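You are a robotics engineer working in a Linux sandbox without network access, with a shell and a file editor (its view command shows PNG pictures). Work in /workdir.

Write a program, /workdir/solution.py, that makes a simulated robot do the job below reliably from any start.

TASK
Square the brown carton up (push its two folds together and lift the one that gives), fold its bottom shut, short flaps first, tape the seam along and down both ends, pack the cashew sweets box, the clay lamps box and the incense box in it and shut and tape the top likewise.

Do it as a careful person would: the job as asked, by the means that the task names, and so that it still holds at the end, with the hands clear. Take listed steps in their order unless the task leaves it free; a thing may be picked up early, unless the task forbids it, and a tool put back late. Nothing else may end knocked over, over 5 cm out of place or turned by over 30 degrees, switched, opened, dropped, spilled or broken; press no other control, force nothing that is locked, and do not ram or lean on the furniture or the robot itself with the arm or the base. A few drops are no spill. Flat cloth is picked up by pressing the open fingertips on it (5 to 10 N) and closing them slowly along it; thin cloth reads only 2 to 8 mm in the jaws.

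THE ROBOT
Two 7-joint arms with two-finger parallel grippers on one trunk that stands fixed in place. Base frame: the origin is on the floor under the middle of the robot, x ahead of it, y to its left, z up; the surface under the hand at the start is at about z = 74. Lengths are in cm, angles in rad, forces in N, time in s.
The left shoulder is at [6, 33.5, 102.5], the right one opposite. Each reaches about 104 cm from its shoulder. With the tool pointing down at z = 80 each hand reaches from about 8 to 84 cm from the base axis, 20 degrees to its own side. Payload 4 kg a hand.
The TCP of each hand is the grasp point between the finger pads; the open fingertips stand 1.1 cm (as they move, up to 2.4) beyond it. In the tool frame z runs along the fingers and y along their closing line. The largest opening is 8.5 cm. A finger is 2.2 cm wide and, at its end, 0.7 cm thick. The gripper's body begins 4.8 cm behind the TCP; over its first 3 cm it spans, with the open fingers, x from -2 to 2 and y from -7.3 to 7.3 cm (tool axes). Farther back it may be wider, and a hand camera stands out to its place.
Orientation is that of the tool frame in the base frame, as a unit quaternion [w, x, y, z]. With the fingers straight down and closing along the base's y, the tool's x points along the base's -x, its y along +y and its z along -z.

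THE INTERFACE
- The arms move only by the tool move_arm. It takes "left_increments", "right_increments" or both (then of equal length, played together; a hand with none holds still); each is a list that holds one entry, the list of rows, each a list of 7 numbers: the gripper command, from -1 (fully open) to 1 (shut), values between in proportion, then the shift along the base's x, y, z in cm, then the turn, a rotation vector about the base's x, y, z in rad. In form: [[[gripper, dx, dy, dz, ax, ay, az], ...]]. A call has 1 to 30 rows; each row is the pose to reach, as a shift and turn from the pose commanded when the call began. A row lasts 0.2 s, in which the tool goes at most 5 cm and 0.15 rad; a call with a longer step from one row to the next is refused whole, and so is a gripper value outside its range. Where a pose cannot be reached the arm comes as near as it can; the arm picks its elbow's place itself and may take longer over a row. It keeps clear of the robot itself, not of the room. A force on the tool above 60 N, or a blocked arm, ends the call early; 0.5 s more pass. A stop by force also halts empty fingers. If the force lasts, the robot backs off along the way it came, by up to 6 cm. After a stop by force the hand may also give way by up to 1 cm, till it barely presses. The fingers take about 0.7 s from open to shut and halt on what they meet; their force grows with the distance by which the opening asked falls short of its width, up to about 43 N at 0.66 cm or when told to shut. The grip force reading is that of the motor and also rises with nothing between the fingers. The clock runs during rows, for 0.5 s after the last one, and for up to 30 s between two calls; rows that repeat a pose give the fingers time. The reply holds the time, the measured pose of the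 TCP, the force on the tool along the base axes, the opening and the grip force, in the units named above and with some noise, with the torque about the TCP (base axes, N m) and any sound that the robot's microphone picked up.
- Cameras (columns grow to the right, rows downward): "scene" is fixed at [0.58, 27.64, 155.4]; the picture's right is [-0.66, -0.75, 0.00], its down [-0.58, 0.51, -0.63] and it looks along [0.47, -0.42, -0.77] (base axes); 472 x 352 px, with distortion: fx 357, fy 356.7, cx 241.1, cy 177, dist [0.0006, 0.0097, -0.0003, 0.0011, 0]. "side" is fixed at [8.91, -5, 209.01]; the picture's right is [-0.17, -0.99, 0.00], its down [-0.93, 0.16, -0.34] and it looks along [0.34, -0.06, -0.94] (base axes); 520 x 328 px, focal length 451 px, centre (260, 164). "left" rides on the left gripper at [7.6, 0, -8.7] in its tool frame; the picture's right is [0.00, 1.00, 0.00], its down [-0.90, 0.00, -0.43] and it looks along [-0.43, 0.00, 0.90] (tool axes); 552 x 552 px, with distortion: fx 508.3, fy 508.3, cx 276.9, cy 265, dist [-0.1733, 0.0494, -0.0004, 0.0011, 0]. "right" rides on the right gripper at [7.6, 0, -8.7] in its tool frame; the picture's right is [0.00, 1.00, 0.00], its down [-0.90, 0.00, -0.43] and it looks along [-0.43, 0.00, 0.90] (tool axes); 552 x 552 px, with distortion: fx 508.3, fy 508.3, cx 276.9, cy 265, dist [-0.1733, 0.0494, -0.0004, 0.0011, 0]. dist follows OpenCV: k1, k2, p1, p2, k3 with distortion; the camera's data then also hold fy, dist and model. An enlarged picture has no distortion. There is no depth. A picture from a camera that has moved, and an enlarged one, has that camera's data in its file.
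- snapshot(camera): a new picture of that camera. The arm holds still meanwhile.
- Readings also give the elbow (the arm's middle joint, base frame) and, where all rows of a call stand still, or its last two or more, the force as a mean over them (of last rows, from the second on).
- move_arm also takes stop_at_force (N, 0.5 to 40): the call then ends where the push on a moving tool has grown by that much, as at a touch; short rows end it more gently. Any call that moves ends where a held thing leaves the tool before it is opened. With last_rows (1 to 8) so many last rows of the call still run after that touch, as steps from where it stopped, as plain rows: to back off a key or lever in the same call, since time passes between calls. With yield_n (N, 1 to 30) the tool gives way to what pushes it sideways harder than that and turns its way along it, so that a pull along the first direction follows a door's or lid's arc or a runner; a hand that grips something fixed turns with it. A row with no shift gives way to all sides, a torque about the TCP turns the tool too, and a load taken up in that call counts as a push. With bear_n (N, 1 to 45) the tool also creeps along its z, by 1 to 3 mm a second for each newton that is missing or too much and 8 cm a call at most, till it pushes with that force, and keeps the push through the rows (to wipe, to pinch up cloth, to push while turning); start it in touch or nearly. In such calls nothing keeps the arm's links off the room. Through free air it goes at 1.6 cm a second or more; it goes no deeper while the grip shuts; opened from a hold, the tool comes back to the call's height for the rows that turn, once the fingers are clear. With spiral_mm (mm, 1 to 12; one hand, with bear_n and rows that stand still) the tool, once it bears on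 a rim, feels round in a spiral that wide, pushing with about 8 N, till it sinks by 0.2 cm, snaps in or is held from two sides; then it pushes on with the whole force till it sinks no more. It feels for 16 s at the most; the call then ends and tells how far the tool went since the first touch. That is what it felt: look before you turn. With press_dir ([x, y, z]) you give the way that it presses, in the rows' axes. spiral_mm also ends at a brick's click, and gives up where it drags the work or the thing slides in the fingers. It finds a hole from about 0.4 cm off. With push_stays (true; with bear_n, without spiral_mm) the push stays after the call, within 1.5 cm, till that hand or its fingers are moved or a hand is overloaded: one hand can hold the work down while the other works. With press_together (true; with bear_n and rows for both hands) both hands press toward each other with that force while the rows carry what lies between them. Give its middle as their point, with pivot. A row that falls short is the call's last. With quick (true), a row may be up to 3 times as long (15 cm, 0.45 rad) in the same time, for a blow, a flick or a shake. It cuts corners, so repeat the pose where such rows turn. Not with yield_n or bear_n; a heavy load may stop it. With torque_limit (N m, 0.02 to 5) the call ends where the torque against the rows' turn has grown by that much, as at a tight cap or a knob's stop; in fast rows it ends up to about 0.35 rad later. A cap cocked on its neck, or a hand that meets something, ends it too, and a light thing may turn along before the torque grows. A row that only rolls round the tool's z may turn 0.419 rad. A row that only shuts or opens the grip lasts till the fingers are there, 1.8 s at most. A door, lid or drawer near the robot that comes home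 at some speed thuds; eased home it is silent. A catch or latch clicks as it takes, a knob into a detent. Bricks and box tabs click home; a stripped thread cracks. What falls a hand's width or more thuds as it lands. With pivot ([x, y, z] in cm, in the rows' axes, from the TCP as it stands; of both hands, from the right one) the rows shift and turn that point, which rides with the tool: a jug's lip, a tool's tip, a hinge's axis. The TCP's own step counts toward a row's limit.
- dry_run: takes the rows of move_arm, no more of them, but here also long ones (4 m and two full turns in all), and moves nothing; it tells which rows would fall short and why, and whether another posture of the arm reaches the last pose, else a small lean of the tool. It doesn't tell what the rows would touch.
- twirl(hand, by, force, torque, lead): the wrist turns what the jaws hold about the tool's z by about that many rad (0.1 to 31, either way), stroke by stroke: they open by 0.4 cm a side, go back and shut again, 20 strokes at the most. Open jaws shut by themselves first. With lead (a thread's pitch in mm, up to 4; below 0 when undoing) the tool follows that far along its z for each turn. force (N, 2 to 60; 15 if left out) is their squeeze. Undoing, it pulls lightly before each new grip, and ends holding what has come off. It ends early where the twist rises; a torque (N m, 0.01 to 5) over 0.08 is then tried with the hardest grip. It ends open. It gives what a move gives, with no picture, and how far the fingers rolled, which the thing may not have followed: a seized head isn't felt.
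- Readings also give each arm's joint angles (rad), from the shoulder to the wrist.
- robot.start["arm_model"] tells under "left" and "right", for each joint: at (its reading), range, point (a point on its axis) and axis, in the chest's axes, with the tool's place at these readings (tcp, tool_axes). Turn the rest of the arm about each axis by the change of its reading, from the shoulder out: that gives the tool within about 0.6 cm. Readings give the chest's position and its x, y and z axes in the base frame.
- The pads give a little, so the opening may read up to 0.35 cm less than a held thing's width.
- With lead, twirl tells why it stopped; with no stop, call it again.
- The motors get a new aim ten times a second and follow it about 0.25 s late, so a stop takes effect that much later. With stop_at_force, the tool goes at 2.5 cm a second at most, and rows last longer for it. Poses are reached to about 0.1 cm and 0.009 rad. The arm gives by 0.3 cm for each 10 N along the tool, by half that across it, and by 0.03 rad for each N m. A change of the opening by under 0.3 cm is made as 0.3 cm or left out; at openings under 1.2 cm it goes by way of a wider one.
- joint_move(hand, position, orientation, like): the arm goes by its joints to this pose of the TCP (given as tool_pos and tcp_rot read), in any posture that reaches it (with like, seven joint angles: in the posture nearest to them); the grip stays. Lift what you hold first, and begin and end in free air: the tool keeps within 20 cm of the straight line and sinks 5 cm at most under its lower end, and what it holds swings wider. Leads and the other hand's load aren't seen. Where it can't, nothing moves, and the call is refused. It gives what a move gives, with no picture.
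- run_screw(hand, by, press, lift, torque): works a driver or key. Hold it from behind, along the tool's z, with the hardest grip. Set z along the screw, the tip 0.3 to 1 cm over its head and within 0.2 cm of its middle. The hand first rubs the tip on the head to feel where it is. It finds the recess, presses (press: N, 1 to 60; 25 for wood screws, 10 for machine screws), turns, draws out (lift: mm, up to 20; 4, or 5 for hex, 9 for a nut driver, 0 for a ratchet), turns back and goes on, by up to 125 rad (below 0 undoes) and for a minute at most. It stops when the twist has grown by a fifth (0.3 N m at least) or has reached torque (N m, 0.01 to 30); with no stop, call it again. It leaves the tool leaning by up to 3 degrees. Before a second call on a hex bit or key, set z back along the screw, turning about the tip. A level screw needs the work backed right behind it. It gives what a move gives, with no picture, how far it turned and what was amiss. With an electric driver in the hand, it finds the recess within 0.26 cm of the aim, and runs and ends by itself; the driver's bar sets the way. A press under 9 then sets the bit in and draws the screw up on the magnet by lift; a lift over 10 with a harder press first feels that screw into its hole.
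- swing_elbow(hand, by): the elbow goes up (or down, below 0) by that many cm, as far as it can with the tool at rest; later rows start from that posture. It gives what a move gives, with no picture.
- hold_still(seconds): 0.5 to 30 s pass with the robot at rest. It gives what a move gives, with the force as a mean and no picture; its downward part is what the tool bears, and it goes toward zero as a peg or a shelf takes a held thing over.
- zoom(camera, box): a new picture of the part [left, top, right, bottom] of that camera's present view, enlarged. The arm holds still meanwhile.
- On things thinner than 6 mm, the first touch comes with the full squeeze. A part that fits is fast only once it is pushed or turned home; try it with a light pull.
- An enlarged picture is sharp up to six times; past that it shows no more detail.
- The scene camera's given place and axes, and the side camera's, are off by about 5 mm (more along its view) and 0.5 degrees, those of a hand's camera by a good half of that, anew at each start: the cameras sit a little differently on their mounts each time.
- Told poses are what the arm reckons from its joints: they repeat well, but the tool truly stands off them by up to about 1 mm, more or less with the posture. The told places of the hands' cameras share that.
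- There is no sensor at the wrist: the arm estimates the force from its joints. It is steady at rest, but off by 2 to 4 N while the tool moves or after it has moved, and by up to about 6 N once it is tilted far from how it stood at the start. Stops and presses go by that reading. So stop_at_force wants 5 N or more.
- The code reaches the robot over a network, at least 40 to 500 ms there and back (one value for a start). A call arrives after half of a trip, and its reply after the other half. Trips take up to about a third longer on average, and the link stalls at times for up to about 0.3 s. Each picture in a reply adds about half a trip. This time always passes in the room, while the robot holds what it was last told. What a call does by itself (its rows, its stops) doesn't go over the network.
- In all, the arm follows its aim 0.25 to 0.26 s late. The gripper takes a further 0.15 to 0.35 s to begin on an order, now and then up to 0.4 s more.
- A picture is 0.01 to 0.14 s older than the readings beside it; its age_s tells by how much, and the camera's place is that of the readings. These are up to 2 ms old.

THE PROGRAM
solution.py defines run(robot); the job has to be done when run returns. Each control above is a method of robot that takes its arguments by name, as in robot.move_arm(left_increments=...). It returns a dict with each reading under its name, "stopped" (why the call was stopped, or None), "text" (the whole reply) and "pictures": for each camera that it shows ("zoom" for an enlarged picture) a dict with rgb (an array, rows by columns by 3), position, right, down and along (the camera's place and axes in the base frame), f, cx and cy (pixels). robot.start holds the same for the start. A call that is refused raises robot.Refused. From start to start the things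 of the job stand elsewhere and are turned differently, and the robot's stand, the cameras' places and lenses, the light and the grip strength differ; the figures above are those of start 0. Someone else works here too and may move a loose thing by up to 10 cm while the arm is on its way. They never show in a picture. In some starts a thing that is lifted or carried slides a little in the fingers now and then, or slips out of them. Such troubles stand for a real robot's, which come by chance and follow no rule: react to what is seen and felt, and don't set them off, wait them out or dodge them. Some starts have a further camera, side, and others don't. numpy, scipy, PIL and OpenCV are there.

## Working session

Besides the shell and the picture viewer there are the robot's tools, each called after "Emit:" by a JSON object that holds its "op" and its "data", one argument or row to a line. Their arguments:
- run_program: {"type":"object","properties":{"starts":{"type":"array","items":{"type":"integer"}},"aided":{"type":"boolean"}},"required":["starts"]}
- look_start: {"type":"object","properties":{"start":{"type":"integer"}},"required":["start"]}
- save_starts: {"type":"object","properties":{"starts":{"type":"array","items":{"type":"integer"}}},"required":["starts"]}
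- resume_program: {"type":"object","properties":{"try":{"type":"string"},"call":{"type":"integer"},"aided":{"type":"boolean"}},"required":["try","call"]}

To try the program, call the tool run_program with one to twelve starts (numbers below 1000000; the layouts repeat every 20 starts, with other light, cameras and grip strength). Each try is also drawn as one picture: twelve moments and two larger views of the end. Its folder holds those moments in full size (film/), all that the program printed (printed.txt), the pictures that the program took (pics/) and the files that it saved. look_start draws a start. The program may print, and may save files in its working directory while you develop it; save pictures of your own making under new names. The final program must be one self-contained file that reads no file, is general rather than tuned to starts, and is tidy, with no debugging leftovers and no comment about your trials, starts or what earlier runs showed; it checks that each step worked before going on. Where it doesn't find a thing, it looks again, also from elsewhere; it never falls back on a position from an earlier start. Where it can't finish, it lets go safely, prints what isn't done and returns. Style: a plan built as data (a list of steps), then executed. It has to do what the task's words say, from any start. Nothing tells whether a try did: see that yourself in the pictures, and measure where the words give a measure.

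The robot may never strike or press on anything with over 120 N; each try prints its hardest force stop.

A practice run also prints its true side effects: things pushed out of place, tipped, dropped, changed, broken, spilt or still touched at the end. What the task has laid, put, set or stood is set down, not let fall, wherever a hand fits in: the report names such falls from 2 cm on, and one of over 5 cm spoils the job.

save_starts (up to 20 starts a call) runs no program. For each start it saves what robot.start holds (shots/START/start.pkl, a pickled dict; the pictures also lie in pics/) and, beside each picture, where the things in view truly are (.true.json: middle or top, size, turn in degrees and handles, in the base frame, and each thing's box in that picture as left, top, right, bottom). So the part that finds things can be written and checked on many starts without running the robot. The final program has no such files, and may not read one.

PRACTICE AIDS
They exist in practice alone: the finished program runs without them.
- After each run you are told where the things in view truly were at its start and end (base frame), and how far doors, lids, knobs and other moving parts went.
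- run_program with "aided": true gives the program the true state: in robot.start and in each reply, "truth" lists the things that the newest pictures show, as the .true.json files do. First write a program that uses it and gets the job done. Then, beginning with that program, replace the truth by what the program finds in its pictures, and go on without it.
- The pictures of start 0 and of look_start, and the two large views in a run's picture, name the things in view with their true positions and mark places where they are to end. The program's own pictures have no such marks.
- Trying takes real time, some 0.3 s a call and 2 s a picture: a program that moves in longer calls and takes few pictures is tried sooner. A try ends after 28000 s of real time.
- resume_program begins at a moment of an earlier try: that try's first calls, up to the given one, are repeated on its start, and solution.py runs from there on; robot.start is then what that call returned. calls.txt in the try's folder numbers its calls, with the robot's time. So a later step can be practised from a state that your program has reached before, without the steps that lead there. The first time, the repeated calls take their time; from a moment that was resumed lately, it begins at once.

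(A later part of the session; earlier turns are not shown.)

```bash
cd /workdir && ls && ls dev runs && cat dev/lib.py && cat dev/mk.sh dev/mont.py dev/cam.py dev/lay.py
```

```text
__pycache__
dev
pics
runs
shots
solution.py
start0
v
dev:
cam.py
e1.py
e10.py
e11.py
e2.py
e3.py
e4.py
e5.py
e6.py
e7.py
e8.py
e9.py
k1.py
k2.py
lay.py
lib.py
mk.sh
mont.py
tp.py

runs:
002_start0
003_start0
004_start13
005_start13
006_start13
007_start13
008_start13
009_start13
010_start13
011_start13
012_start13
013_start13
014_start13
015_start13
016_start13
017_start13
018_start13
019_start13
020_start13
021_start13
022_start13
023_start13
024_start13
025_start13
026_start13
027_start13
import json, pickle, time
import numpy as np
import cv2
from scipy.spatial.transform import Rotation as Rot
np.set_printoptions(precision=2, suppress=True, linewidth=200)
HANDS=('left','right')
X,Y,Z=np.eye(3)
def unit(v):
    v=np.asarray(v,float); return v/np.linalg.norm(v)
def rot(axis,deg): return Rot.from_rotvec(unit(axis)*np.radians(deg)).as_matrix()
def rvec(R): return Rot.from_matrix(R).as_rotvec()
def frame(z,x=None,y=None):
    z=unit(z)
    if x is not None:
        y=unit(np.cross(z,x)); x=np.cross(y,z)
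    else:
        x=unit(np.cross(y,z)); y=np.cross(z,x)
    return np.column_stack([x,y,z])
def qmat(q): return Rot.from_quat([q[1],q[2],q[3],q[0]]).as_matrix()
def matq(R):
    q=Rot.from_matrix(R).as_quat(); return [float(q[3]),float(q[0]),float(q[1]),float(q[2])]
def gcmd(w): return float(np.clip(1-2*w/8.5,-1,1))
def tipout(w):
    return 2.4-(5.715-np.sqrt(5.715**2-(w/2-0.6)**2))
class Bot:
    def __init__(s,robot):
        s.robot=robot; s.r=robot.start
        s.truth={}
        if 'left_tool_pos' not in s.r: s.r=robot.hold_still(seconds=0.5)
        s.note(s.r)
        s.cmd={h:s.pose(h) for h in HANDS}
        s.w={h:(0 if s.r[h+'_grip_force']>15 else s.r[h+'_width']) for h in HANDS}
    def note(s,r):
        for t in r.get('truth',[]): s.truth[t['name'].replace('brown carton ','')]=t
        s.seen=[t['name'].replace('brown carton ','') for t in r.get('truth',[])]
    def pose(s,h): return np.array(s.r[h+'_tool_pos']),qmat(s.r[h+'_tcp_rot'])
    def force(s,h): return np.array(s.r[h+'_contact_force'])
    def extra(s):
        std=('stops so far','hardest press','clock','left_','right_','chest','left joints allow','right joints allow')
        return [l for l in s.r['text'].split('\n') if not l.startswith(std)]
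    def rows(s,paths,**kw):
        """paths: hand -> list of (p,R,w)"""
        n=len(next(iter(paths.values())))
        for i in range(0,n,30):
            args={}
            for h,P in paths.items():
                p0,R0=s.cmd[h]
                args[h+'_increments']=[[[gcmd(w),*map(float,p-p0),*map(float,rvec(R@R0.T))] for p,R,w in P[i:i+30]]]
            s.r=s.robot.move_arm(**args,**kw); s.note(s.r)
            for h,P in paths.items():
                p,R,w=P[i:i+30][-1]; s.cmd[h]=(np.array(p,float),R); s.w[h]=w
            e=s.extra()
            if e: print('   !',s.r['clock'],e)
            if any('out of reach' in l or 'blocked' in l or 'passed its limit' in l for l in e): raise RuntimeError('fell short')
            if s.r['stopped'] or any('short' in l for l in e) or 'bear_n' in kw or 'yield_n' in kw:
                for h in (HANDS if s.r['stopped'] else paths): s.cmd[h]=s.pose(h)
                if s.r['stopped']: return False
        return True
    def path(s,ways,v=3.0,a=0.12,**kw):
        """ways: hand -> list of waypoints (p,R,w); None keeps."""
        out={h:[] for h in ways}
        cur={h:(*s.cmd[h],s.w[h]) for h in ways}
        for k in range(len(next(iter(ways.values())))):
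            nxt={h:tuple(c if g is None else g for g,c in zip((list(ways[h][k])+[None]*3)[:3],cur[h])) for h in ways}
            n=1
            for h in ways:
                n=max(n,int(np.ceil(np.linalg.norm(np.array(nxt[h][0])-cur[h][0])/v-1e-6)),int(np.ceil(np.linalg.norm(rvec(nxt[h][1]@cur[h][1].T))/a-1e-6)))
            for h in ways:
                rv=rvec(nxt[h][1]@cur[h][1].T)
                for i in range(1,n+1):
                    t=i/n
                    out[h].append((np.array(cur[h][0])*(1-t)+np.array(nxt[h][0])*t,Rot.from_rotvec(rv*t).as_matrix()@cur[h][1],nxt[h][2]))
            cur=nxt
        return s.rows(out,**kw)
    def go(s,h,p=None,R=None,w=None,**kw): return s.path({h:[(p,R,w)]},**kw)
    def jm(s,h,p,R,like=None):
        kw={} if like is None else {'like':[float(x) for x in like]}
        s.r=s.robot.joint_move(hand=h,position=[float(x) for x in p],orientation=matq(R),**kw); s.note(s.r)
        s.cmd[h]=s.pose(h)
        e=s.extra()
        if e: print('   !',s.r['clock'],e)
    def wait(s,t=0.5):
        s.r=s.robot.hold_still(seconds=t); s.note(s.r)
    def snap(s,c):
        r=s.robot.snapshot(camera=c); s.note(r); return r['pictures'][c]
    def zoom(s,c,box):
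        r=s.robot.zoom(camera=c,box=[int(x) for x in box]); s.note(r); return r['pictures']['zoom']
    def log(s,tag=''):
        T=s.truth
        ab=lambda n:''.join(w[0] for w in n.split())
        ang=' '.join(f"{ab(n)}={T[n]['now']:g}" for n in sorted(s.seen) if 'now' in T[n])
        c=T.get('brown carton') if 'brown carton' in s.seen else None
        print(tag,f"t={s.r['clock']}",'L',s.pose('left')[0].round(1),s.force('left'),'R',s.pose('right')[0].round(1),s.force('right'),'|',ang,'|',(c['centre'],c['yaw'],c['tilt']) if c else '')
def project(p,P):
    d=np.asarray(P,float)-p['position']
    z=d@p['along']; x=d@p['right']/z; y=d@p['down']/z
    if 'dist' in p:
        k1,k2,p1,p2,k3=p['dist']; r2=x*x+y*y; g=1+k1*r2+k2*r2**2+k3*r2**3
        x,y=x*g+2*p1*x*y+p2*(r2+2*x*x),y*g+p1*(r2+2*y*y)+2*p2*x*y
    return np.stack([p['cx']+p['f']*x,p['cy']+p.get('fy',p['f'])*y],-1)
def zoom_at(b,cam,pic,P,half):
    uv=project(pic,P); H,W=pic['rgb'].shape[:2]; hx=half; hy=half*H/W
    x=np.clip(uv[0],hx,W-hx); y=np.clip(uv[1],hy,H-hy)
    return b.zoom(cam,[x-hx,y-hy,x+hx,y+hy])
class Arm:
    def __init__(s,model,chest):
        s.q0=np.array(model['at']); s.range=np.array(model['range'])
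        s.pts=np.array(model['point'])+chest; s.ax=np.array([unit(a) for a in model['axis']])
        s.p0=np.array(model['tcp'])+chest; s.R0=Rot.from_matrix(np.array(model['tool_axes']).T).as_matrix()
        s.K=np.array([np.cross(np.eye(3),a) for a in s.ax]); s.K2=s.K@s.K
    def fk(s,q):
        d=(np.asarray(q)-s.q0)[:,None,None]
        turns=np.eye(3)+np.sin(d)*s.K+(1-np.cos(d))*s.K2
        R,t=np.eye(3),np.zeros(3); pts=np.zeros((7,3)); ax=np.zeros((7,3))
        for i in range(7):
            pts[i]=R@s.pts[i]+t; ax[i]=R@s.ax[i]
            R=R@turns[i]; t=pts[i]-R@s.pts[i]
        return R@s.p0+t,R@s.R0,pts,ax
    def swivel(s,pts):
        a=unit(pts[5]-pts[1]); up=unit(Z-a*a[2]); e=pts[3]-pts[1]
        return np.degrees(np.arctan2(e@np.cross(up,a),e@up))*np.sign(s.pts[0][1])
    def track(s,q,p,R,n=6):
        q=np.array(q,float)
        for _ in range(n):
            p1,R1,pts,ax=s.fk(q)
            e=np.r_[(p-p1)/30,rvec(R@R1.T)]
            if np.abs(e).max()<1e-4: break
            J=np.vstack([np.cross(ax,p1-pts).T/30,ax.T])
            q+=J.T@np.linalg.solve(J@J.T+1e-4*np.eye(6),e)
        return q
    def solve(s,p,R,sw,flip=1):
        """posture with the elbow swung outward by sw degrees"""
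        S=s.pts[1]; l1=np.linalg.norm(s.pts[3]-S); l2=np.linalg.norm(s.pts[5]-s.pts[3]); l3=np.linalg.norm(s.p0-s.pts[5])
        side=np.sign(S[1])
        W=p-l3*R[:,2]; d=np.linalg.norm(W-S)
        if d>l1+l2-0.3 or d<abs(l1-l2)+1: return None
        a=(W-S)/d; up=unit(Z-a*a[2]); c=(l1*l1+d*d-l2*l2)/(2*d)
        E=S+c*a+np.sqrt(l1*l1-c*c)*(np.cos(np.radians(sw))*up+np.sin(np.radians(sw))*side*np.cross(up,a))
        m=np.array([1,side,1]); u,f,z=(E-S)*m/l1,(W-E)*m/l2,R[:,2]*m; x=R[:,0]*m
        ang=lambda a,b,n: np.arctan2(np.cross(a,b)@n,a@b)
        a2=unit(np.cross(Z,u)); a4=unit(np.cross(u,f)); a6=unit(np.cross(f,z))*flip
        q=np.array([-np.arctan2(u[1],u[0]),np.arccos(u[2]),ang(a2,a4,u),np.arccos(u@f),ang(a4,a6,f),flip*np.arccos(np.clip(f@z,-1,1)),ang(a6,np.cross(z,x),z)+np.pi/2+s.j7])
        q[6]=(q[6]+np.pi)%(2*np.pi)-np.pi
        return q
    j7=np.pi/2
    def margin(s,q): return np.minimum(q-s.range[:,0],s.range[:,1]-q)
def arms(robot):
    s=robot.start if 'arm_model' in robot.start else pickle.load(open('/workdir/shots/0/start.pkl','rb'))
    return {h:Arm(s['arm_model'][h],s['chest position']) for h in HANDS}
DOWN=frame(-Z,x=X)
def ready(b,A):
    for h,y in (('left',22),('right',-30)):
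        p=np.array([42,y,108.]); b.jm(h,p,DOWN,like=A[h].solve(p,DOWN,10))
ROLLER=np.array([14.15,-5.05,0])
def gun_grip(a,x=-5.0):
    a=np.radians(a)
    return np.array([x,-1.7,0.3]),frame([np.sin(a),0,-np.cos(a)],x=[np.cos(a),0,np.sin(a)])
CAMP=np.array([7.6,0,-8.7]); CAMR=np.column_stack([[0,1,0],unit([-.9,0,-.43]),unit([-.43,0,.9])])
def viewpose(eye,target,up=Z):
    al=unit(np.asarray(target,float)-eye); ri=unit(np.cross(al,up)); dn=np.cross(al,ri)
    R=np.column_stack([ri,dn,al])@CAMR.T
    return np.asarray(eye,float)-R@CAMP,R
#!/bin/bash
cd /workdir; cat dev/lib.py "$@" > solution.py; python3 -m py_compile solution.py
import sys,glob,os
from PIL import Image,ImageDraw
# usage: mont.py run [size] [cols] [pattern...]
run=sys.argv[1]
run=sorted(glob.glob('/workdir/runs/*'))[-1] if run=='last' else glob.glob(f'/workdir/runs/{run}*')[0]
S=int(sys.argv[2]) if len(sys.argv)>2 else 480
C=int(sys.argv[3]) if len(sys.argv)>3 else 3
fs=[f for f in sorted(glob.glob(run+'/pics/*.png')) if '/000_' not in f]
if len(sys.argv)>4: fs=[f for p in sys.argv[4:] for f in sorted(glob.glob(run+'/'+p))]
ims=[Image.open(f) for f in fs]
H=max(int(i.height*S/i.width) for i in ims)
m=Image.new('RGB',(S*min(C,len(ims)),H*((len(ims)+C-1)//C)))
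for k,(f,i) in enumerate(zip(fs,ims)):
    j=i.convert('RGB').resize((S,int(i.height*S/i.width)),Image.LANCZOS); ImageDraw.Draw(j).text((2,2),os.path.basename(f),fill=(255,255,0))
    m.paste(j,((k%C)*S,(k//C)*H))
m.save('/workdir/v/a.png'); print(run,len(ims),m.size)
import json,numpy as np,cv2
from PIL import Image
def load(path):
    p=json.load(open(path+'.json')); p={k:(np.array(v) if isinstance(v,list) else v) for k,v in p.items()}
    p['rgb']=np.array(Image.open(path+'.png').convert('RGB')); return p
def project(p,P):
    d=np.asarray(P,float)-p['position']
    z=d@p['along']; x=d@p['right']/z; y=d@p['down']/z
    if 'dist' in p:
        k1,k2,p1,p2,k3=p['dist']; r2=x*x+y*y; g=1+k1*r2+k2*r2**2+k3*r2**3
        x,y=x*g+2*p1*x*y+p2*(r2+2*x*x),y*g+p1*(r2+2*y*y)+2*p2*x*y
    return np.stack([p['cx']+p['f']*x,p['cy']+p.get('fy',p['f'])*y],-1)
def rect(p,o,ex,ey,xr,yr,s,grid=True):
    xs=np.arange(xr[0],xr[1],1/s); ys=np.arange(yr[1],yr[0],-1/s)
    P=np.asarray(o)+xs[None,:,None]*np.asarray(ex)+ys[:,None,None]*np.asarray(ey)
    uv=project(p,P).astype(np.float32)-0.5
    im=cv2.remap(p['rgb'],uv[...,0],uv[...,1],cv2.INTER_CUBIC)
    if grid:
        ov=im.copy()
        for x in range(int(np.ceil(xr[0])),int(xr[1])+1):
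            u=int((x-xr[0])*s); cv2.line(ov,(u,0),(u,im.shape[0]),(0,255,255) if x%5==0 else (255,255,255),1)
            if x%2==0: cv2.putText(im,str(x),(u+1,12),0,0.4,(255,255,0),1)
        for y in range(int(np.ceil(yr[0])),int(yr[1])+1):
            v=int((yr[1]-y)*s); cv2.line(ov,(0,v),(im.shape[1],v),(0,255,255) if y%5==0 else (255,255,255),1)
            if y%2==0: cv2.putText(im,str(y),(1,v-1),0,0.4,(255,255,0),1)
        im=cv2.addWeighted(im,0.8,ov,0.2,0)
    return im
import json,glob,numpy as np
def things(s):
    T={}
    for f in glob.glob(f'/workdir/shots/{s}/pics/*.true.json'):
        for t in json.load(open(f))['things']: T[t['name']]=t
    return T
if __name__=='__main__':
  for s in range(20):
    T=things(s)
    f=lambda n:(f"({T[n]['centre'][0]:.0f},{T[n]['centre'][1]:.0f},{T[n]['yaw']:.0f})" if n in T else '-').ljust(15)
    g=T.get('red tape gun',{'centre':[np.nan]*3})['centre']
    print(str(s).ljust(2),f"edge {g[0]-21:.0f} left {g[1]+105:.0f}",'gun',f('red tape gun'),'leaf',f('carton leaflet'),'C',f('brown carton'),f('cashew sweets box'),f('clay lamps box'),f('incense box'),[n for n in T if not n.startswith('brown') and n not in('red tape gun','carton leaflet','cashew sweets box','clay lamps box','incense box')])
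```

```bash
cd /workdir && for f in e5 e6 e7 e9 tp e10 e11; do echo "#### $f"; cat dev/$f.py; done
```

```text
#### e5
def run(robot):
    b=Bot(robot); A=arms(robot); b.w={'left':0,'right':0}
    M=np.array([46.5,-4.55,82.7])
    SG={'left':1,'right':-1}
    def pose(h,M,turn,gap):
        R=rot(Y,turn-38)@rot(X,-SG[h]*55)@DOWN
        return (M+SG[h]*(12.2+0.4+gap)*Y-2.4*R[:,2],R,0)
    print(b.pose('left'),b.r['left_joint angles'],b.r['right_joint angles'])
    b.go('right',b.cmd['right'][0]-5*Y)
    for h in HANDS:
        p,R,_=pose(h,M+10*Z,0,5); b.jm(h,p,R,like=A[h].solve(p,R,0))
    b.path({h:[pose(h,M,0,1.5)] for h in HANDS}); b.log('near')
    for g in (0.3,0,-0.3,-0.6):
        b.path({h:[pose(h,M,0,g)] for h in HANDS},v=0.3); b.log(f'g{g}')
    up=np.array([46.5,-4.55,91.5])
    b.path({h:[pose(h,up,0,g)] for h in HANDS},v=1.5); b.log('up')
    b.path({h:[pose(h,up,t,g) for t in range(5,91,5)] for h in HANDS}); b.log('turned')
    b.snap('scene')
    for z in (88.2,87.8,87.5,87.2):
        up[2]=z; b.path({h:[pose(h,up,90,g)] for h in HANDS},v=0.6); b.log(f'z{z}')
        if b.force('left')[2]+b.force('right')[2]>8: break
    b.path({h:[pose(h,up,90,3)] for h in HANDS},v=0.5); b.log('off')
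    b.snap('scene'); b.snap('side'); b.log('end')
    print(b.r['left_joint angles'],b.r['right_joint angles'],b.r['left_elbow'],b.r['right_elbow'])
#### e6
def run(robot):
    b=Bot(robot); A=arms(robot); b.w={'left':0,'right':0}
    M=np.array([46.7,-4.5,87.6])
    SG={'left':1,'right':-1}
    def short(tag):
        T=b.truth
        print(tag,b.force('left'),b.force('right'),[T[n+' bottom flap']['now'] for n in ('left','right')],T['brown carton']['centre'],T['brown carton']['yaw'])
    def pose(h,th,r=6.0,off=0):
        o=SG[h]*Y; t=np.radians(th)
        e=np.cos(t)*Z-np.sin(t)*o; n=np.cos(t)*o+np.sin(t)*Z
        R=rot(X,-SG[h]*np.interp(th,[90,160],[15,0]))@frame(-Z,x=o)
        tip=M+12.2*o+4.7*Z+r*e+(0.18+1.1*abs(R[:,0]@n)+off)*n
        return (tip-2.4*R[:,2],R,0)
    b.path({h:[(b.cmd[h][0]+8*Z+3*SG[h]*Y,),pose(h,0,off=4),pose(h,0,off=0.5)] for h in HANDS}); short('at')
    last=0
    for th,hold in ((90,0),(30,0),(90,10),(30,0),(130,0),(50,0),(130,10),(50,10),(145,0),(60,0),(155,0),(70,0),(165,0),(70,10)):
        b.path({h:[pose(h,t) for t in np.linspace(last,th,int(abs(th-last)/5)+1)[1:]] for h in HANDS}); last=th; short(f'th{th}')
        if hold: b.wait(hold); short('  held')
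#### e7
def run(robot):
    b=Bot(robot); A=arms(robot); b.w={'left':0,'right':0}
    M=np.array([46.6,-4.5,87.6])
    SG={'left':1,'right':-1}
    def short(tag):
        T=b.truth; g=lambda n:T.get(n,{}).get('now')
        print(tag,b.force('left'),b.force('right'),[g(n+' bottom flap') for n in ('left','right','front','back')],[g(n+' top flap') for n in ('front','back')],g('left wall'),T.get('brown carton',{}).get('centre'),T.get('brown carton',{}).get('yaw'))
    def clamp(h,M,turn,gap):
        Q=rot(Z,turn); R=Q@rot(X,-SG[h]*5)@DOWN
        return (M+Q@(SG[h]*(12.3+1.15+gap)*Y)+1.8*Z-2.4*R[:,2],R,0)
    b.path({h:[(b.cmd[h][0]+4*Z+6*SG[h]*Y,),clamp(h,M+10*Z,0,4),clamp(h,M,0,2)] for h in HANDS}); short('at')
    b.path({h:[clamp(h,M,0,-0.6)] for h in HANDS},v=0.5); short('clamp')
    N=np.array([45,-10,87.6])
    b.path({h:[clamp(h,M+Z,0,-0.6)]+[clamp(h,M+(N-M)*t+Z,90*t,-0.6) for t in np.linspace(0,1,19)[1:]] for h in HANDS}); short('turned')
    b.path({h:[clamp(h,N,90,-0.6),clamp(h,N,90,1.5)] for h in HANDS},v=0.5); short('down')
    b.path({h:[clamp(h,N+14*Z,90,1)]+[clamp(h,N+14*Z,t,1) for t in range(80,-1,-10)] for h in HANDS}); short('back')
    M=N
    def pose(h,th,r=6.5,off=0):
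        o=SG[h]*Y; t=np.radians(th)
        e=np.cos(t)*Z-np.sin(t)*o; n=np.cos(t)*o+np.sin(t)*Z
        R=rot(X,-SG[h]*40)@DOWN
        tip=M+8.68*o+5.05*Z+r*e+(0.18+0.6*abs(R[:,1]@n)+off)*n
        return (tip-2.4*R[:,2],R,0)
    b.path({h:[pose(h,0,off=4),pose(h,0,off=0.5)] for h in HANDS}); short('at')
    b.snap('side')
    last=0
    for th,hold in ((20,0),(60,0),(90,0),(30,0),(90,30),(40,0),(90,30),(50,0),(90,60),(50,20)):
        b.path({h:[pose(h,t) for t in np.linspace(last,th,int(abs(th-last)/5)+1)[1:]] for h in HANDS}); last=th; short(f'th{th}')
        t0=time.time()
        while hold>0: b.wait(min(hold,30)); hold-=30; short(f'  held {time.time()-t0:.0f}')
    b.path({h:[(b.cmd[h][0]+10*Z+8*SG[h]*Y,)] for h in HANDS}); short('off')
    b.snap('scene'); b.snap('side'); short('end')
#### e9
def run(robot):
    b=Bot(robot); A=arms(robot); b.w={'left':0,'right':0}
    def short(tag):
        T=b.truth; g=lambda n:T.get(n,{}).get('now'); gun=T.get('red tape gun',{})
        print(tag,b.force('left'),b.force('right'),[g(n+' bottom flap') for n in ('front','back')],[g(n+' top flap') for n in ('front','back')],g('left wall'),T.get('brown carton',{}).get('centre'),gun.get('centre'),gun.get('tilt'))
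    G=np.array([48.9,-50.6,76.9]); RG=rot(Z,10)
    gp,gR=gun_grip(44)
    p=G+RG@gp; R=RG@gR
    b.path({'right':[(p+22*Z,R,5.5),(p+8*Z,R,5.5)]})
    b.go('right',p,v=1.5); b.go('right',w=0); short('gripped')
    b.go('right',p+6*Z,v=1); b.go('right',p+28*Z); short('lifted')
    gp,gR=gun_grip(45)
    def gun(pr,tilt=0):
        Rg=rot(Y,-tilt)@np.column_stack([-Z,X,-Y])
        return (np.array(pr)+Rg@(gp-ROLLER),Rg@gR)
    b.path({'right':[gun([58,-35,88]),gun([61,-25,88]),gun([61,-9.9,88])]}); short('behind'); print(b.r['right_joint angles'])
    R=rot(Y,-25)@DOWN
    L=lambda z:(np.array([36.5,-10.2,z])-1.1*R[:,2]+0.45*Z,R,6.0)
    b.path({'left':[L(102),L(97.5)]}); short('over')
    for z in (95,93.5,93,92.6,92.3):
        b.path({'left':[L(z)]},v=0.5); short(f'z{z}')
    b.snap('left'); b.snap('side')
#### tp
def setup(robot):
    global b,short,gun,sd,sc
    b=Bot(robot); b.w={'left':6,'right':0}
    P=pickle.load(open('/workdir/shots/13/start.pkl','rb'))['pictures']; sd=P['side']; sc=P['scene']
    gp,gR=gun_grip(45)
    def roller():
        p,R=b.pose('right'); return (p+R@gR.T@(ROLLER-gp)).round(1)
    def short(tag):
        T=b.truth; g=lambda n:T.get(n,{}).get('now'); gun=T.get('red tape gun',{})
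        print(tag,b.force('left'),roller(),b.force('right'),np.array(b.r['right_moment']),[g(n+' bottom flap') for n in ('front','back')],T.get('inside',{}).get('top'),gun.get('tilt'),[n for n in b.seen if 'tape' in n and 'gun' not in n])
    def gun(pr,tilt=0):
        Rg=rot(Y,-tilt)@np.column_stack([-Z,X,-Y])
        return (np.array(pr)+Rg@(gp-ROLLER),Rg@gR)
#### e10
def run(robot):
    setup(robot); y=-10.1
    b.path({'right':[gun([61,y,85.5],10)]})
    b.path({'right':[gun([57.1,y,85.5],10)]},v=0.4); short('x')
    for z in (86.5,87.5,88.5,89.5,90.5,91.5,92.3):
        b.path({'right':[gun([57.1,y,z],10)]},v=0.4); short(f'z{z}')
    b.path({'right':[gun([57.1,y,93.0],10),gun([56.7,y,93.4],10),gun([56,y,93.6],10)]},v=0.4); short('edge')
    for x,z in ((54,93.7),(52,93.8),(50,93.9),(48.5,94.0)):
        b.path({'right':[gun([x,y,z],0)]},v=0.4); short(f'x{x}')
    b.path({'right':[gun([52,y,97],0),gun([55,-40,100],0)]}); short('away')
    b.go('left',b.cmd['left'][0]+8*Z,w=8.5,v=1); short('left up')
    b.go('left',[57,-7,102],DOWN); b.snap('left')
#### e11
def run(robot):
    setup(robot); y=-10.2
    b.go('left',b.cmd['left'][0]+6*Z,w=8.5,v=1); short('left up')
    R=rot(X,-45)@DOWN
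    L=lambda x,z:(np.array([x,-3.5,z])-2.4*R[:,2]+0.45*Z,R,0)
    b.path({'left':[L(40,98),L(45,97),L(45,93.5)]}); b.path({'left':[L(45,92.2)]},v=0.4); short('left on')
    for x in (40,33):
        b.path({'right':[gun([x,y,93.6])]},v=0.6); short(f'x{x}')
    for x,z in ((32,93.5),(31.4,93),(31.2,92.3),(31.2,91.7),(31.2,91),(31.2,90.5),(31.2,90)):
        b.path({'right':[gun([x,y,z])]},v=0.3); short(f'x{x} {z}')
        if b.force('right')[2]>8: break
    zoom_at(b,'scene',sc,[33,-10,92],55); zoom_at(b,'side',sd,[33,-10,92],45)
```

```bash
cd /workdir && for f in e2 e3 e4 k2; do echo "#### $f"; cat dev/$f.py; done; python3 dev/lay.py; ls shots/13 shots/13/pics runs/010_start13; cat shots/13/pics/000_scene.true.json | head -c 5000
```

```text
#### e2
def run(robot):
    b=Bot(robot)
    def lw(): return b.truth['left wall']['now']
    def short(tag): print(tag,b.pose('left')[0],b.force('left'),b.pose('right')[0],b.force('right'),lw(),b.truth['brown carton']['tilt'])
    for lean,w,hl,hr in ((0,0,0.2,0.25),(30,8.5,0.42,0.95)):
        c=b.truth['brown carton']; C=np.array(c['centre']); C[2]=74; u=rot(Z,c['yaw'])@X; v=np.cross(Z,u)
        RL=frame(rot(v,-lean)@-Z,x=-v)
        RR=frame(rot(v,lean)@-Z,x=-v)
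        e=np.array([0,4.25,1.1]) if w else np.array([0,-0.7,2.4])
        tcl=lambda tip: tip-RL@e
        tcr=lambda tip: tip-RR@(e*[1,-1,1])
        tl=C-12.6*u+hl*Z
        tr=C+29.6*u+hr*Z
        b.path({'left':[(tcl(tl+4*Z),RL,w)],'right':[(tcr(tr+4*Z),RR,w)]})
        b.path({'left':[(tcl(tl),RL,w)],'right':[(tcr(tr),RR,w)]},v=1.0)
        short(f'--- {lean} {w} down')
        for k in range(12):
            b.path({'left':[(b.cmd['left'][0]+0.5*u,)],'right':[(b.cmd['right'][0]-0.5*u,)]},v=0.25); short(f'push {k}')
            if abs(b.force('right')[1])>12:
                b.path({'right':[(b.cmd['right'][0]+0.4*Z,)]},v=0.2); short(' lift')
            if b.r['stopped'] or abs(b.force('right')[1])>40 or lw()>5: break
        if lw()>5: break
        b.path({'left':[(tcl(tl),)],'right':[(tcr(tr),)]},v=1.0)
        b.path({'left':[(tcl(tl+4*Z),)],'right':[(tcr(tr+4*Z),)]})
    b.snap('scene')
#### e3
def run(robot):
    b=Bot(robot); b.w={'left':0,'right':0}
    u=-Y
    def lw(): return 180-b.truth['back wall']['now']
    def short(tag): print(tag,b.pose('right')[0],b.force('right'),round(lw(),1),b.truth['brown carton']['tilt'],b.truth['brown carton']['centre'])
    b.go('left',b.cmd['left'][0]+14*Y+12*Z,v=1.5); b.go('left',b.cmd['left'][0]+5*Y+12*Z); short('left off')
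    def off(th):
        t=np.radians(th)
        return 17*np.cos(t)*u+17*np.sin(t)*Z
    r0=b.cmd['right'][0]
    last=101
    for th in (110,120,130,140,150,140,130,120,110,100,95,90):
        ts=np.linspace(last,th,4)[1:]
        b.path({'right':[(r0+off(t)-off(101)+(1.2 if th<last else 0.3)*Z,) for t in ts]}); last=th
        short(f'th {th}')
    b.go('right',b.cmd['right'][0]+3*Z); short('up')
    for k in range(2):
        b.wait(10); short('wait')
    b.snap('scene')
#### e4
def run(robot):
    b=Bot(robot); A=arms(robot); b.w={'left':4,'right':0}
    sc=pickle.load(open('/workdir/shots/13/start.pkl','rb'))['pictures']['scene']
    def short(tag):
        g=b.truth.get('red tape gun',{})
        print(tag,b.pose('right')[0],b.force('right'),np.array(b.r['right_moment']),b.r['right_width'],g.get('centre'),g.get('yaw'),g.get('tilt'),g.get('handles'))
    gp,gR=gun_grip(45)
    def gun(pr,tilt=0):
        Rg=rot(Y,-tilt)@np.column_stack([-Z,X,-Y])
        return (np.array(pr)+Rg@(gp-ROLLER),Rg@gR)
    b.go('right',b.cmd['right'][0]+3*Z)
    for y,t in ((-31,0),(-24,-25),(-17,-37)):
        b.path({'right':[gun([51,y,79],t)]})
        b.path({'right':[gun([51,y,75],t)]},v=0.3,stop_at_force=6); short(f'touch {t}')
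        p0=b.cmd['right'][0]
        b.go('right',p0-0.5*Z); b.wait(1); short('press')
        for k in range(1,3):
            b.go('right',p0-0.5*Z-5*k*X,v=0.6); short('drag')
        b.go('right',b.cmd['right'][0]+3*Z,v=0.6); short('up')
        zoom_at(b,'scene',sc,[48,-23.5,80],60)
#### k2
exec(open('dev/lib.py').read())
class R_: start={}
A=arms(R_)['right']
S=A.pts[1]
def score(a,gx,cx,cy,yaw,t0=0,verbose=False):
    gp,gR=gun_grip(a,gx); d=rot(Z,yaw)@X; n=np.cross(Z,d); best=9; why=''
    for top in (84.4,92.8):
        for k,(s,z,t) in enumerate(((-13.4,-5,t0),(-13,1,t0+10),(0,1.2,25),(13,1,50),(13.4,-5,50))):
            Rg=rot(n,t)@np.column_stack([-Z,-d,n])
            p=np.array([cx,cy,top+z])+s*d+Rg@(gp-ROLLER); R=Rg@gR
            W=p-30.95*R[:,2]
            m=-1;w='reach'
            for sw in (-15,0,15,30,45):
                q=A.solve(p,R,sw)
                if q is None: continue
                mm=A.margin(q); mm[3]=min(2.53-q[3],(q[3]-0.35)/2); mm=np.r_[mm,(np.hypot(W[0],W[1])-14)/20]
                if mm.min()>m: m=mm.min(); w=f'j{mm.argmin()+1}'; qq=q
            if verbose and m>-1: print(top,k,W,qq,round(m,2),w)
            if m<best: best=m; why=f'{w}@{k}'
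    return best,why
if __name__=='__main__':
  for a,gx in ((45,-5),(30,-4.5),(15,-4),(0,-4),(85,-11),(135,-5)):
    for cx in (38,44,50,56):
        res=[(score(a,gx,cx,cy,yaw),cy,yaw) for cy in range(-30,11,10) for yaw in range(0,360,15)]
        res.sort(key=lambda r:-r[0][0])
        print(a,cx,' | '.join(f'{r[0][0]:.2f} {r[0][1]} y{r[1]} d{r[2]}' for r in res[:5]))
0  edge 28 left 44 gun (49,-61,10)     leaf (86,-24,-80)    C (47,-16,-76)    (38,17,-133)    (51,7,71)       (66,12,57)      []
1  edge 23 left 49 gun (44,-56,10)     leaf (76,-23,-78)    C (40,-16,-65)    (32,15,-78)     (43,12,-61)     (57,13,-124)    []
2  edge 33 left 49 gun (54,-56,10)     leaf -               C (46,-15,-92)    (42,15,-55)     (58,9,-94)      (74,2,-87)      []
3  edge 23 left 49 gun (44,-56,10)     leaf (77,-28,-79)    C (45,-13,-116)   (31,21,53)      (42,16,-79)     (61,7,-154)     []
4  edge 33 left 49 gun (54,-56,10)     leaf (87,-31,-91)    C (46,-16,-7)     (40,24,-108)    (52,14,64)      (71,15,-1)      []
5  edge nan left nan gun -               leaf (70,-20,-107)   C (41,-17,-109)   (27,14,-60)     (37,5,-89)      (48,13,-105)    []
6  edge 23 left 44 gun (44,-61,10)     leaf (82,-25,-87)    C -               (35,16,87)      (44,10,-92)     (57,12,20)      []
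7  edge 23 left 49 gun (44,-56,10)     leaf (79,-30,-97)    C (44,-15,-85)    (32,14,-102)    (44,15,-98)     (59,16,-18)     []
8  edge nan left nan gun -               leaf -               C (58,-20,-78)    (45,2,-39)      (49,18,151)     (67,10,-179)    []
9  edge nan left nan gun -               leaf (87,-16,-98)    C (50,-20,-89)    (36,4,-113)     (48,20,72)      (61,14,125)     []
10 edge nan left nan gun -               leaf -               C (58,-22,-85)    (45,13,93)      (55,4,-104)     (71,8,45)       []
11 edge 23 left 39 gun (44,-66,10)     leaf -               C (42,-22,-90)    (34,9,-104)     (41,-5,7)       (50,12,137)     []
12 edge 28 left 59 gun (49,-46,10)     leaf (82,-15,-75)    C -               (50,36,152)     (45,22,115)     (65,21,-79)     []
13 edge nan left nan gun -               leaf -               C (46,-6,-90)     (36,21,167)     (47,26,86)      (66,24,-157)    []
14 edge 18 left 49 gun (39,-56,10)     leaf (79,-14,-83)    C (42,-11,-80)    (26,21,85)      (36,16,-106)    (59,17,3)       []
15 edge 28 left 54 gun (49,-51,10)     leaf (85,-23,-75)    C (52,-8,-84)     (39,22,168)     (53,11,-10)     (58,28,148)     []
16 edge 23 left 44 gun (44,-61,10)     leaf (81,-14,-91)    C (36,-20,-94)    (34,9,91)       (48,6,-120)     (63,14,100)     []
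17 edge nan left nan gun -               leaf -               C (49,-5,-75)     (42,18,112)     (55,20,-116)    (68,21,-56)     []
18 edge 33 left 54 gun (54,-51,10)     leaf (87,-18,-106)   C -               (45,31,84)      (55,16,56)      (78,13,-16)     []
19 edge 18 left 49 gun (39,-56,10)     leaf (71,-25,-95)    C (39,-16,-118)   (25,13,-33)     (37,18,-96)     (50,8,-42)      []
runs/010_start13:
calls.txt
film
film.png
pics
printed.txt
solution.py

shots/13:
pics
start.pkl

shots/13/pics:
000_left.json
000_left.png
000_left.true.json
000_right.json
000_right.png
000_right.true.json
000_scene.json
000_scene.png
000_scene.true.json
000_side.json
000_side.png
000_side.true.json
{"time_s": 0.0, "things": [{"name": "brown carton", "centre": [46.5, -6.5, 74.2], "size": [24.0, 10.1, 0.4], "yaw": -90.0, "tilt": 0, "foot_top_z": [74.0, 74.3], "box": [199, 185, 274, 231]}, {"name": "cashew sweets box", "centre": [35.6, 21.0, 75.7], "size": [13.0, 5.6, 3.4], "yaw": 167.0, "tilt": 0, "foot_top_z": [74.0, 77.4], "box": [176, 258, 233, 319]}, {"name": "brown carton inside", "top": [42.0, -6.5, 82.8], "size": [22.8, 15.8], "yaw": -90.0}, {"name": "clay lamps box", "centre": [47.0, 25.9, 75.9], "size": [13.5, 5.2, 3.8], "yaw": 86.0, "tilt": 0, "foot_top_z": [74.0, 77.8], "box": [116, 244, 183, 293]}, {"name": "incense box", "centre": [65.8, 23.6, 75.2], "size": [15.0, 4.2, 2.4], "yaw": -157.0, "tilt": 0, "foot_top_z": [74.0, 76.4], "box": [73, 207, 138, 240]}, {"name": "brown carton back wall", "centre": [46.5, -23.5, 75.2], "moves": "turns", "axis": [-1.0, 0.0, 0.0], "pivot": [46.5, -35.5, 75.0], "now": 178.0, "shut_open": [90.0, 0.0], "box": [242, 120, 322, 186]}, {"name": "brown carton left wall", "centre": [46.5, -3.0, 74.9], "moves": "turns", "axis": [-1.0, 0.0, 0.0], "pivot":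 [46.5, -11.5, 75.0], "now": 2.0, "shut_open": [90.0, 0.0], "box": [200, 167, 271, 229]}, {"name": "brown carton back bottom flap", "centre": [37.1, -23.5, 75.2], "handles": [[33.7, -27.4, 75.2]], "moves": "turns", "axis": [0.0, -1.0, 0.0], "pivot": [41.4, -23.5, 75.2], "now": 0.0, "shut_open": [90.0, 0.0], "box": [274, 135, 347, 201]}, {"name": "brown carton front bottom flap", "centre": [37.1, -6.5, 74.2], "handles": [[33.6, -2.6, 74.2]], "moves": "turns", "axis": [0.0, 1.0, 0.0], "pivot": [41.4, -6.5, 74.2], "now": 0.0, "shut_open": [90.0, 0.0], "box": [231, 186, 314, 249]}, {"name": "brown carton left bottom flap", "centre": [37.5, -3.0, 74.9], "handles": [[34.0, -5.7, 75.0]], "moves": "turns", "axis": [0.0, -1.0, 0.03], "pivot": [41.8, -3.0, 74.9], "now": 0.0, "shut_open": [90.0, 0.0], "box": [230, 185, 298, 248]}, {"name": "brown carton back top flap", "centre": [55.9, -23.5, 75.2], "handles": [[59.4, -23.5, 75.2]], "moves": "turns", "axis": [0.0, 1.0, 0.0], "pivot": [51.6, -23.5, 75.2], "now": 0.0, "shut_open": [90.0, 0.0], "box": [219, 109, 292, 166]}, {"name": "brown carton front top flap", "centre": [55.9, -6.5, 74.2], "handles": [[59.4, -6.5, 74.2]], "moves": "turns", "axis": [0.0, -1.0, 0.0], "pivot": [51.6, -6.5, 74.2], "now": 0.0, "shut_open": [90.0, 0.0], "box": [176, 153, 242, 208]}, {"name": "brown carton left top flap", "centre": [55.5, -3.0, 74.9], "handles": [[59.0, -3.0, 74.9]], "moves": "turns", "axis": [0.0, 1.0, -0.03], "pivot": [51.2, -3.0, 74.9], "now": 0.0, "shut_open": [90.0, 0.0], "box": [177, 153, 242, 208]}]}
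```

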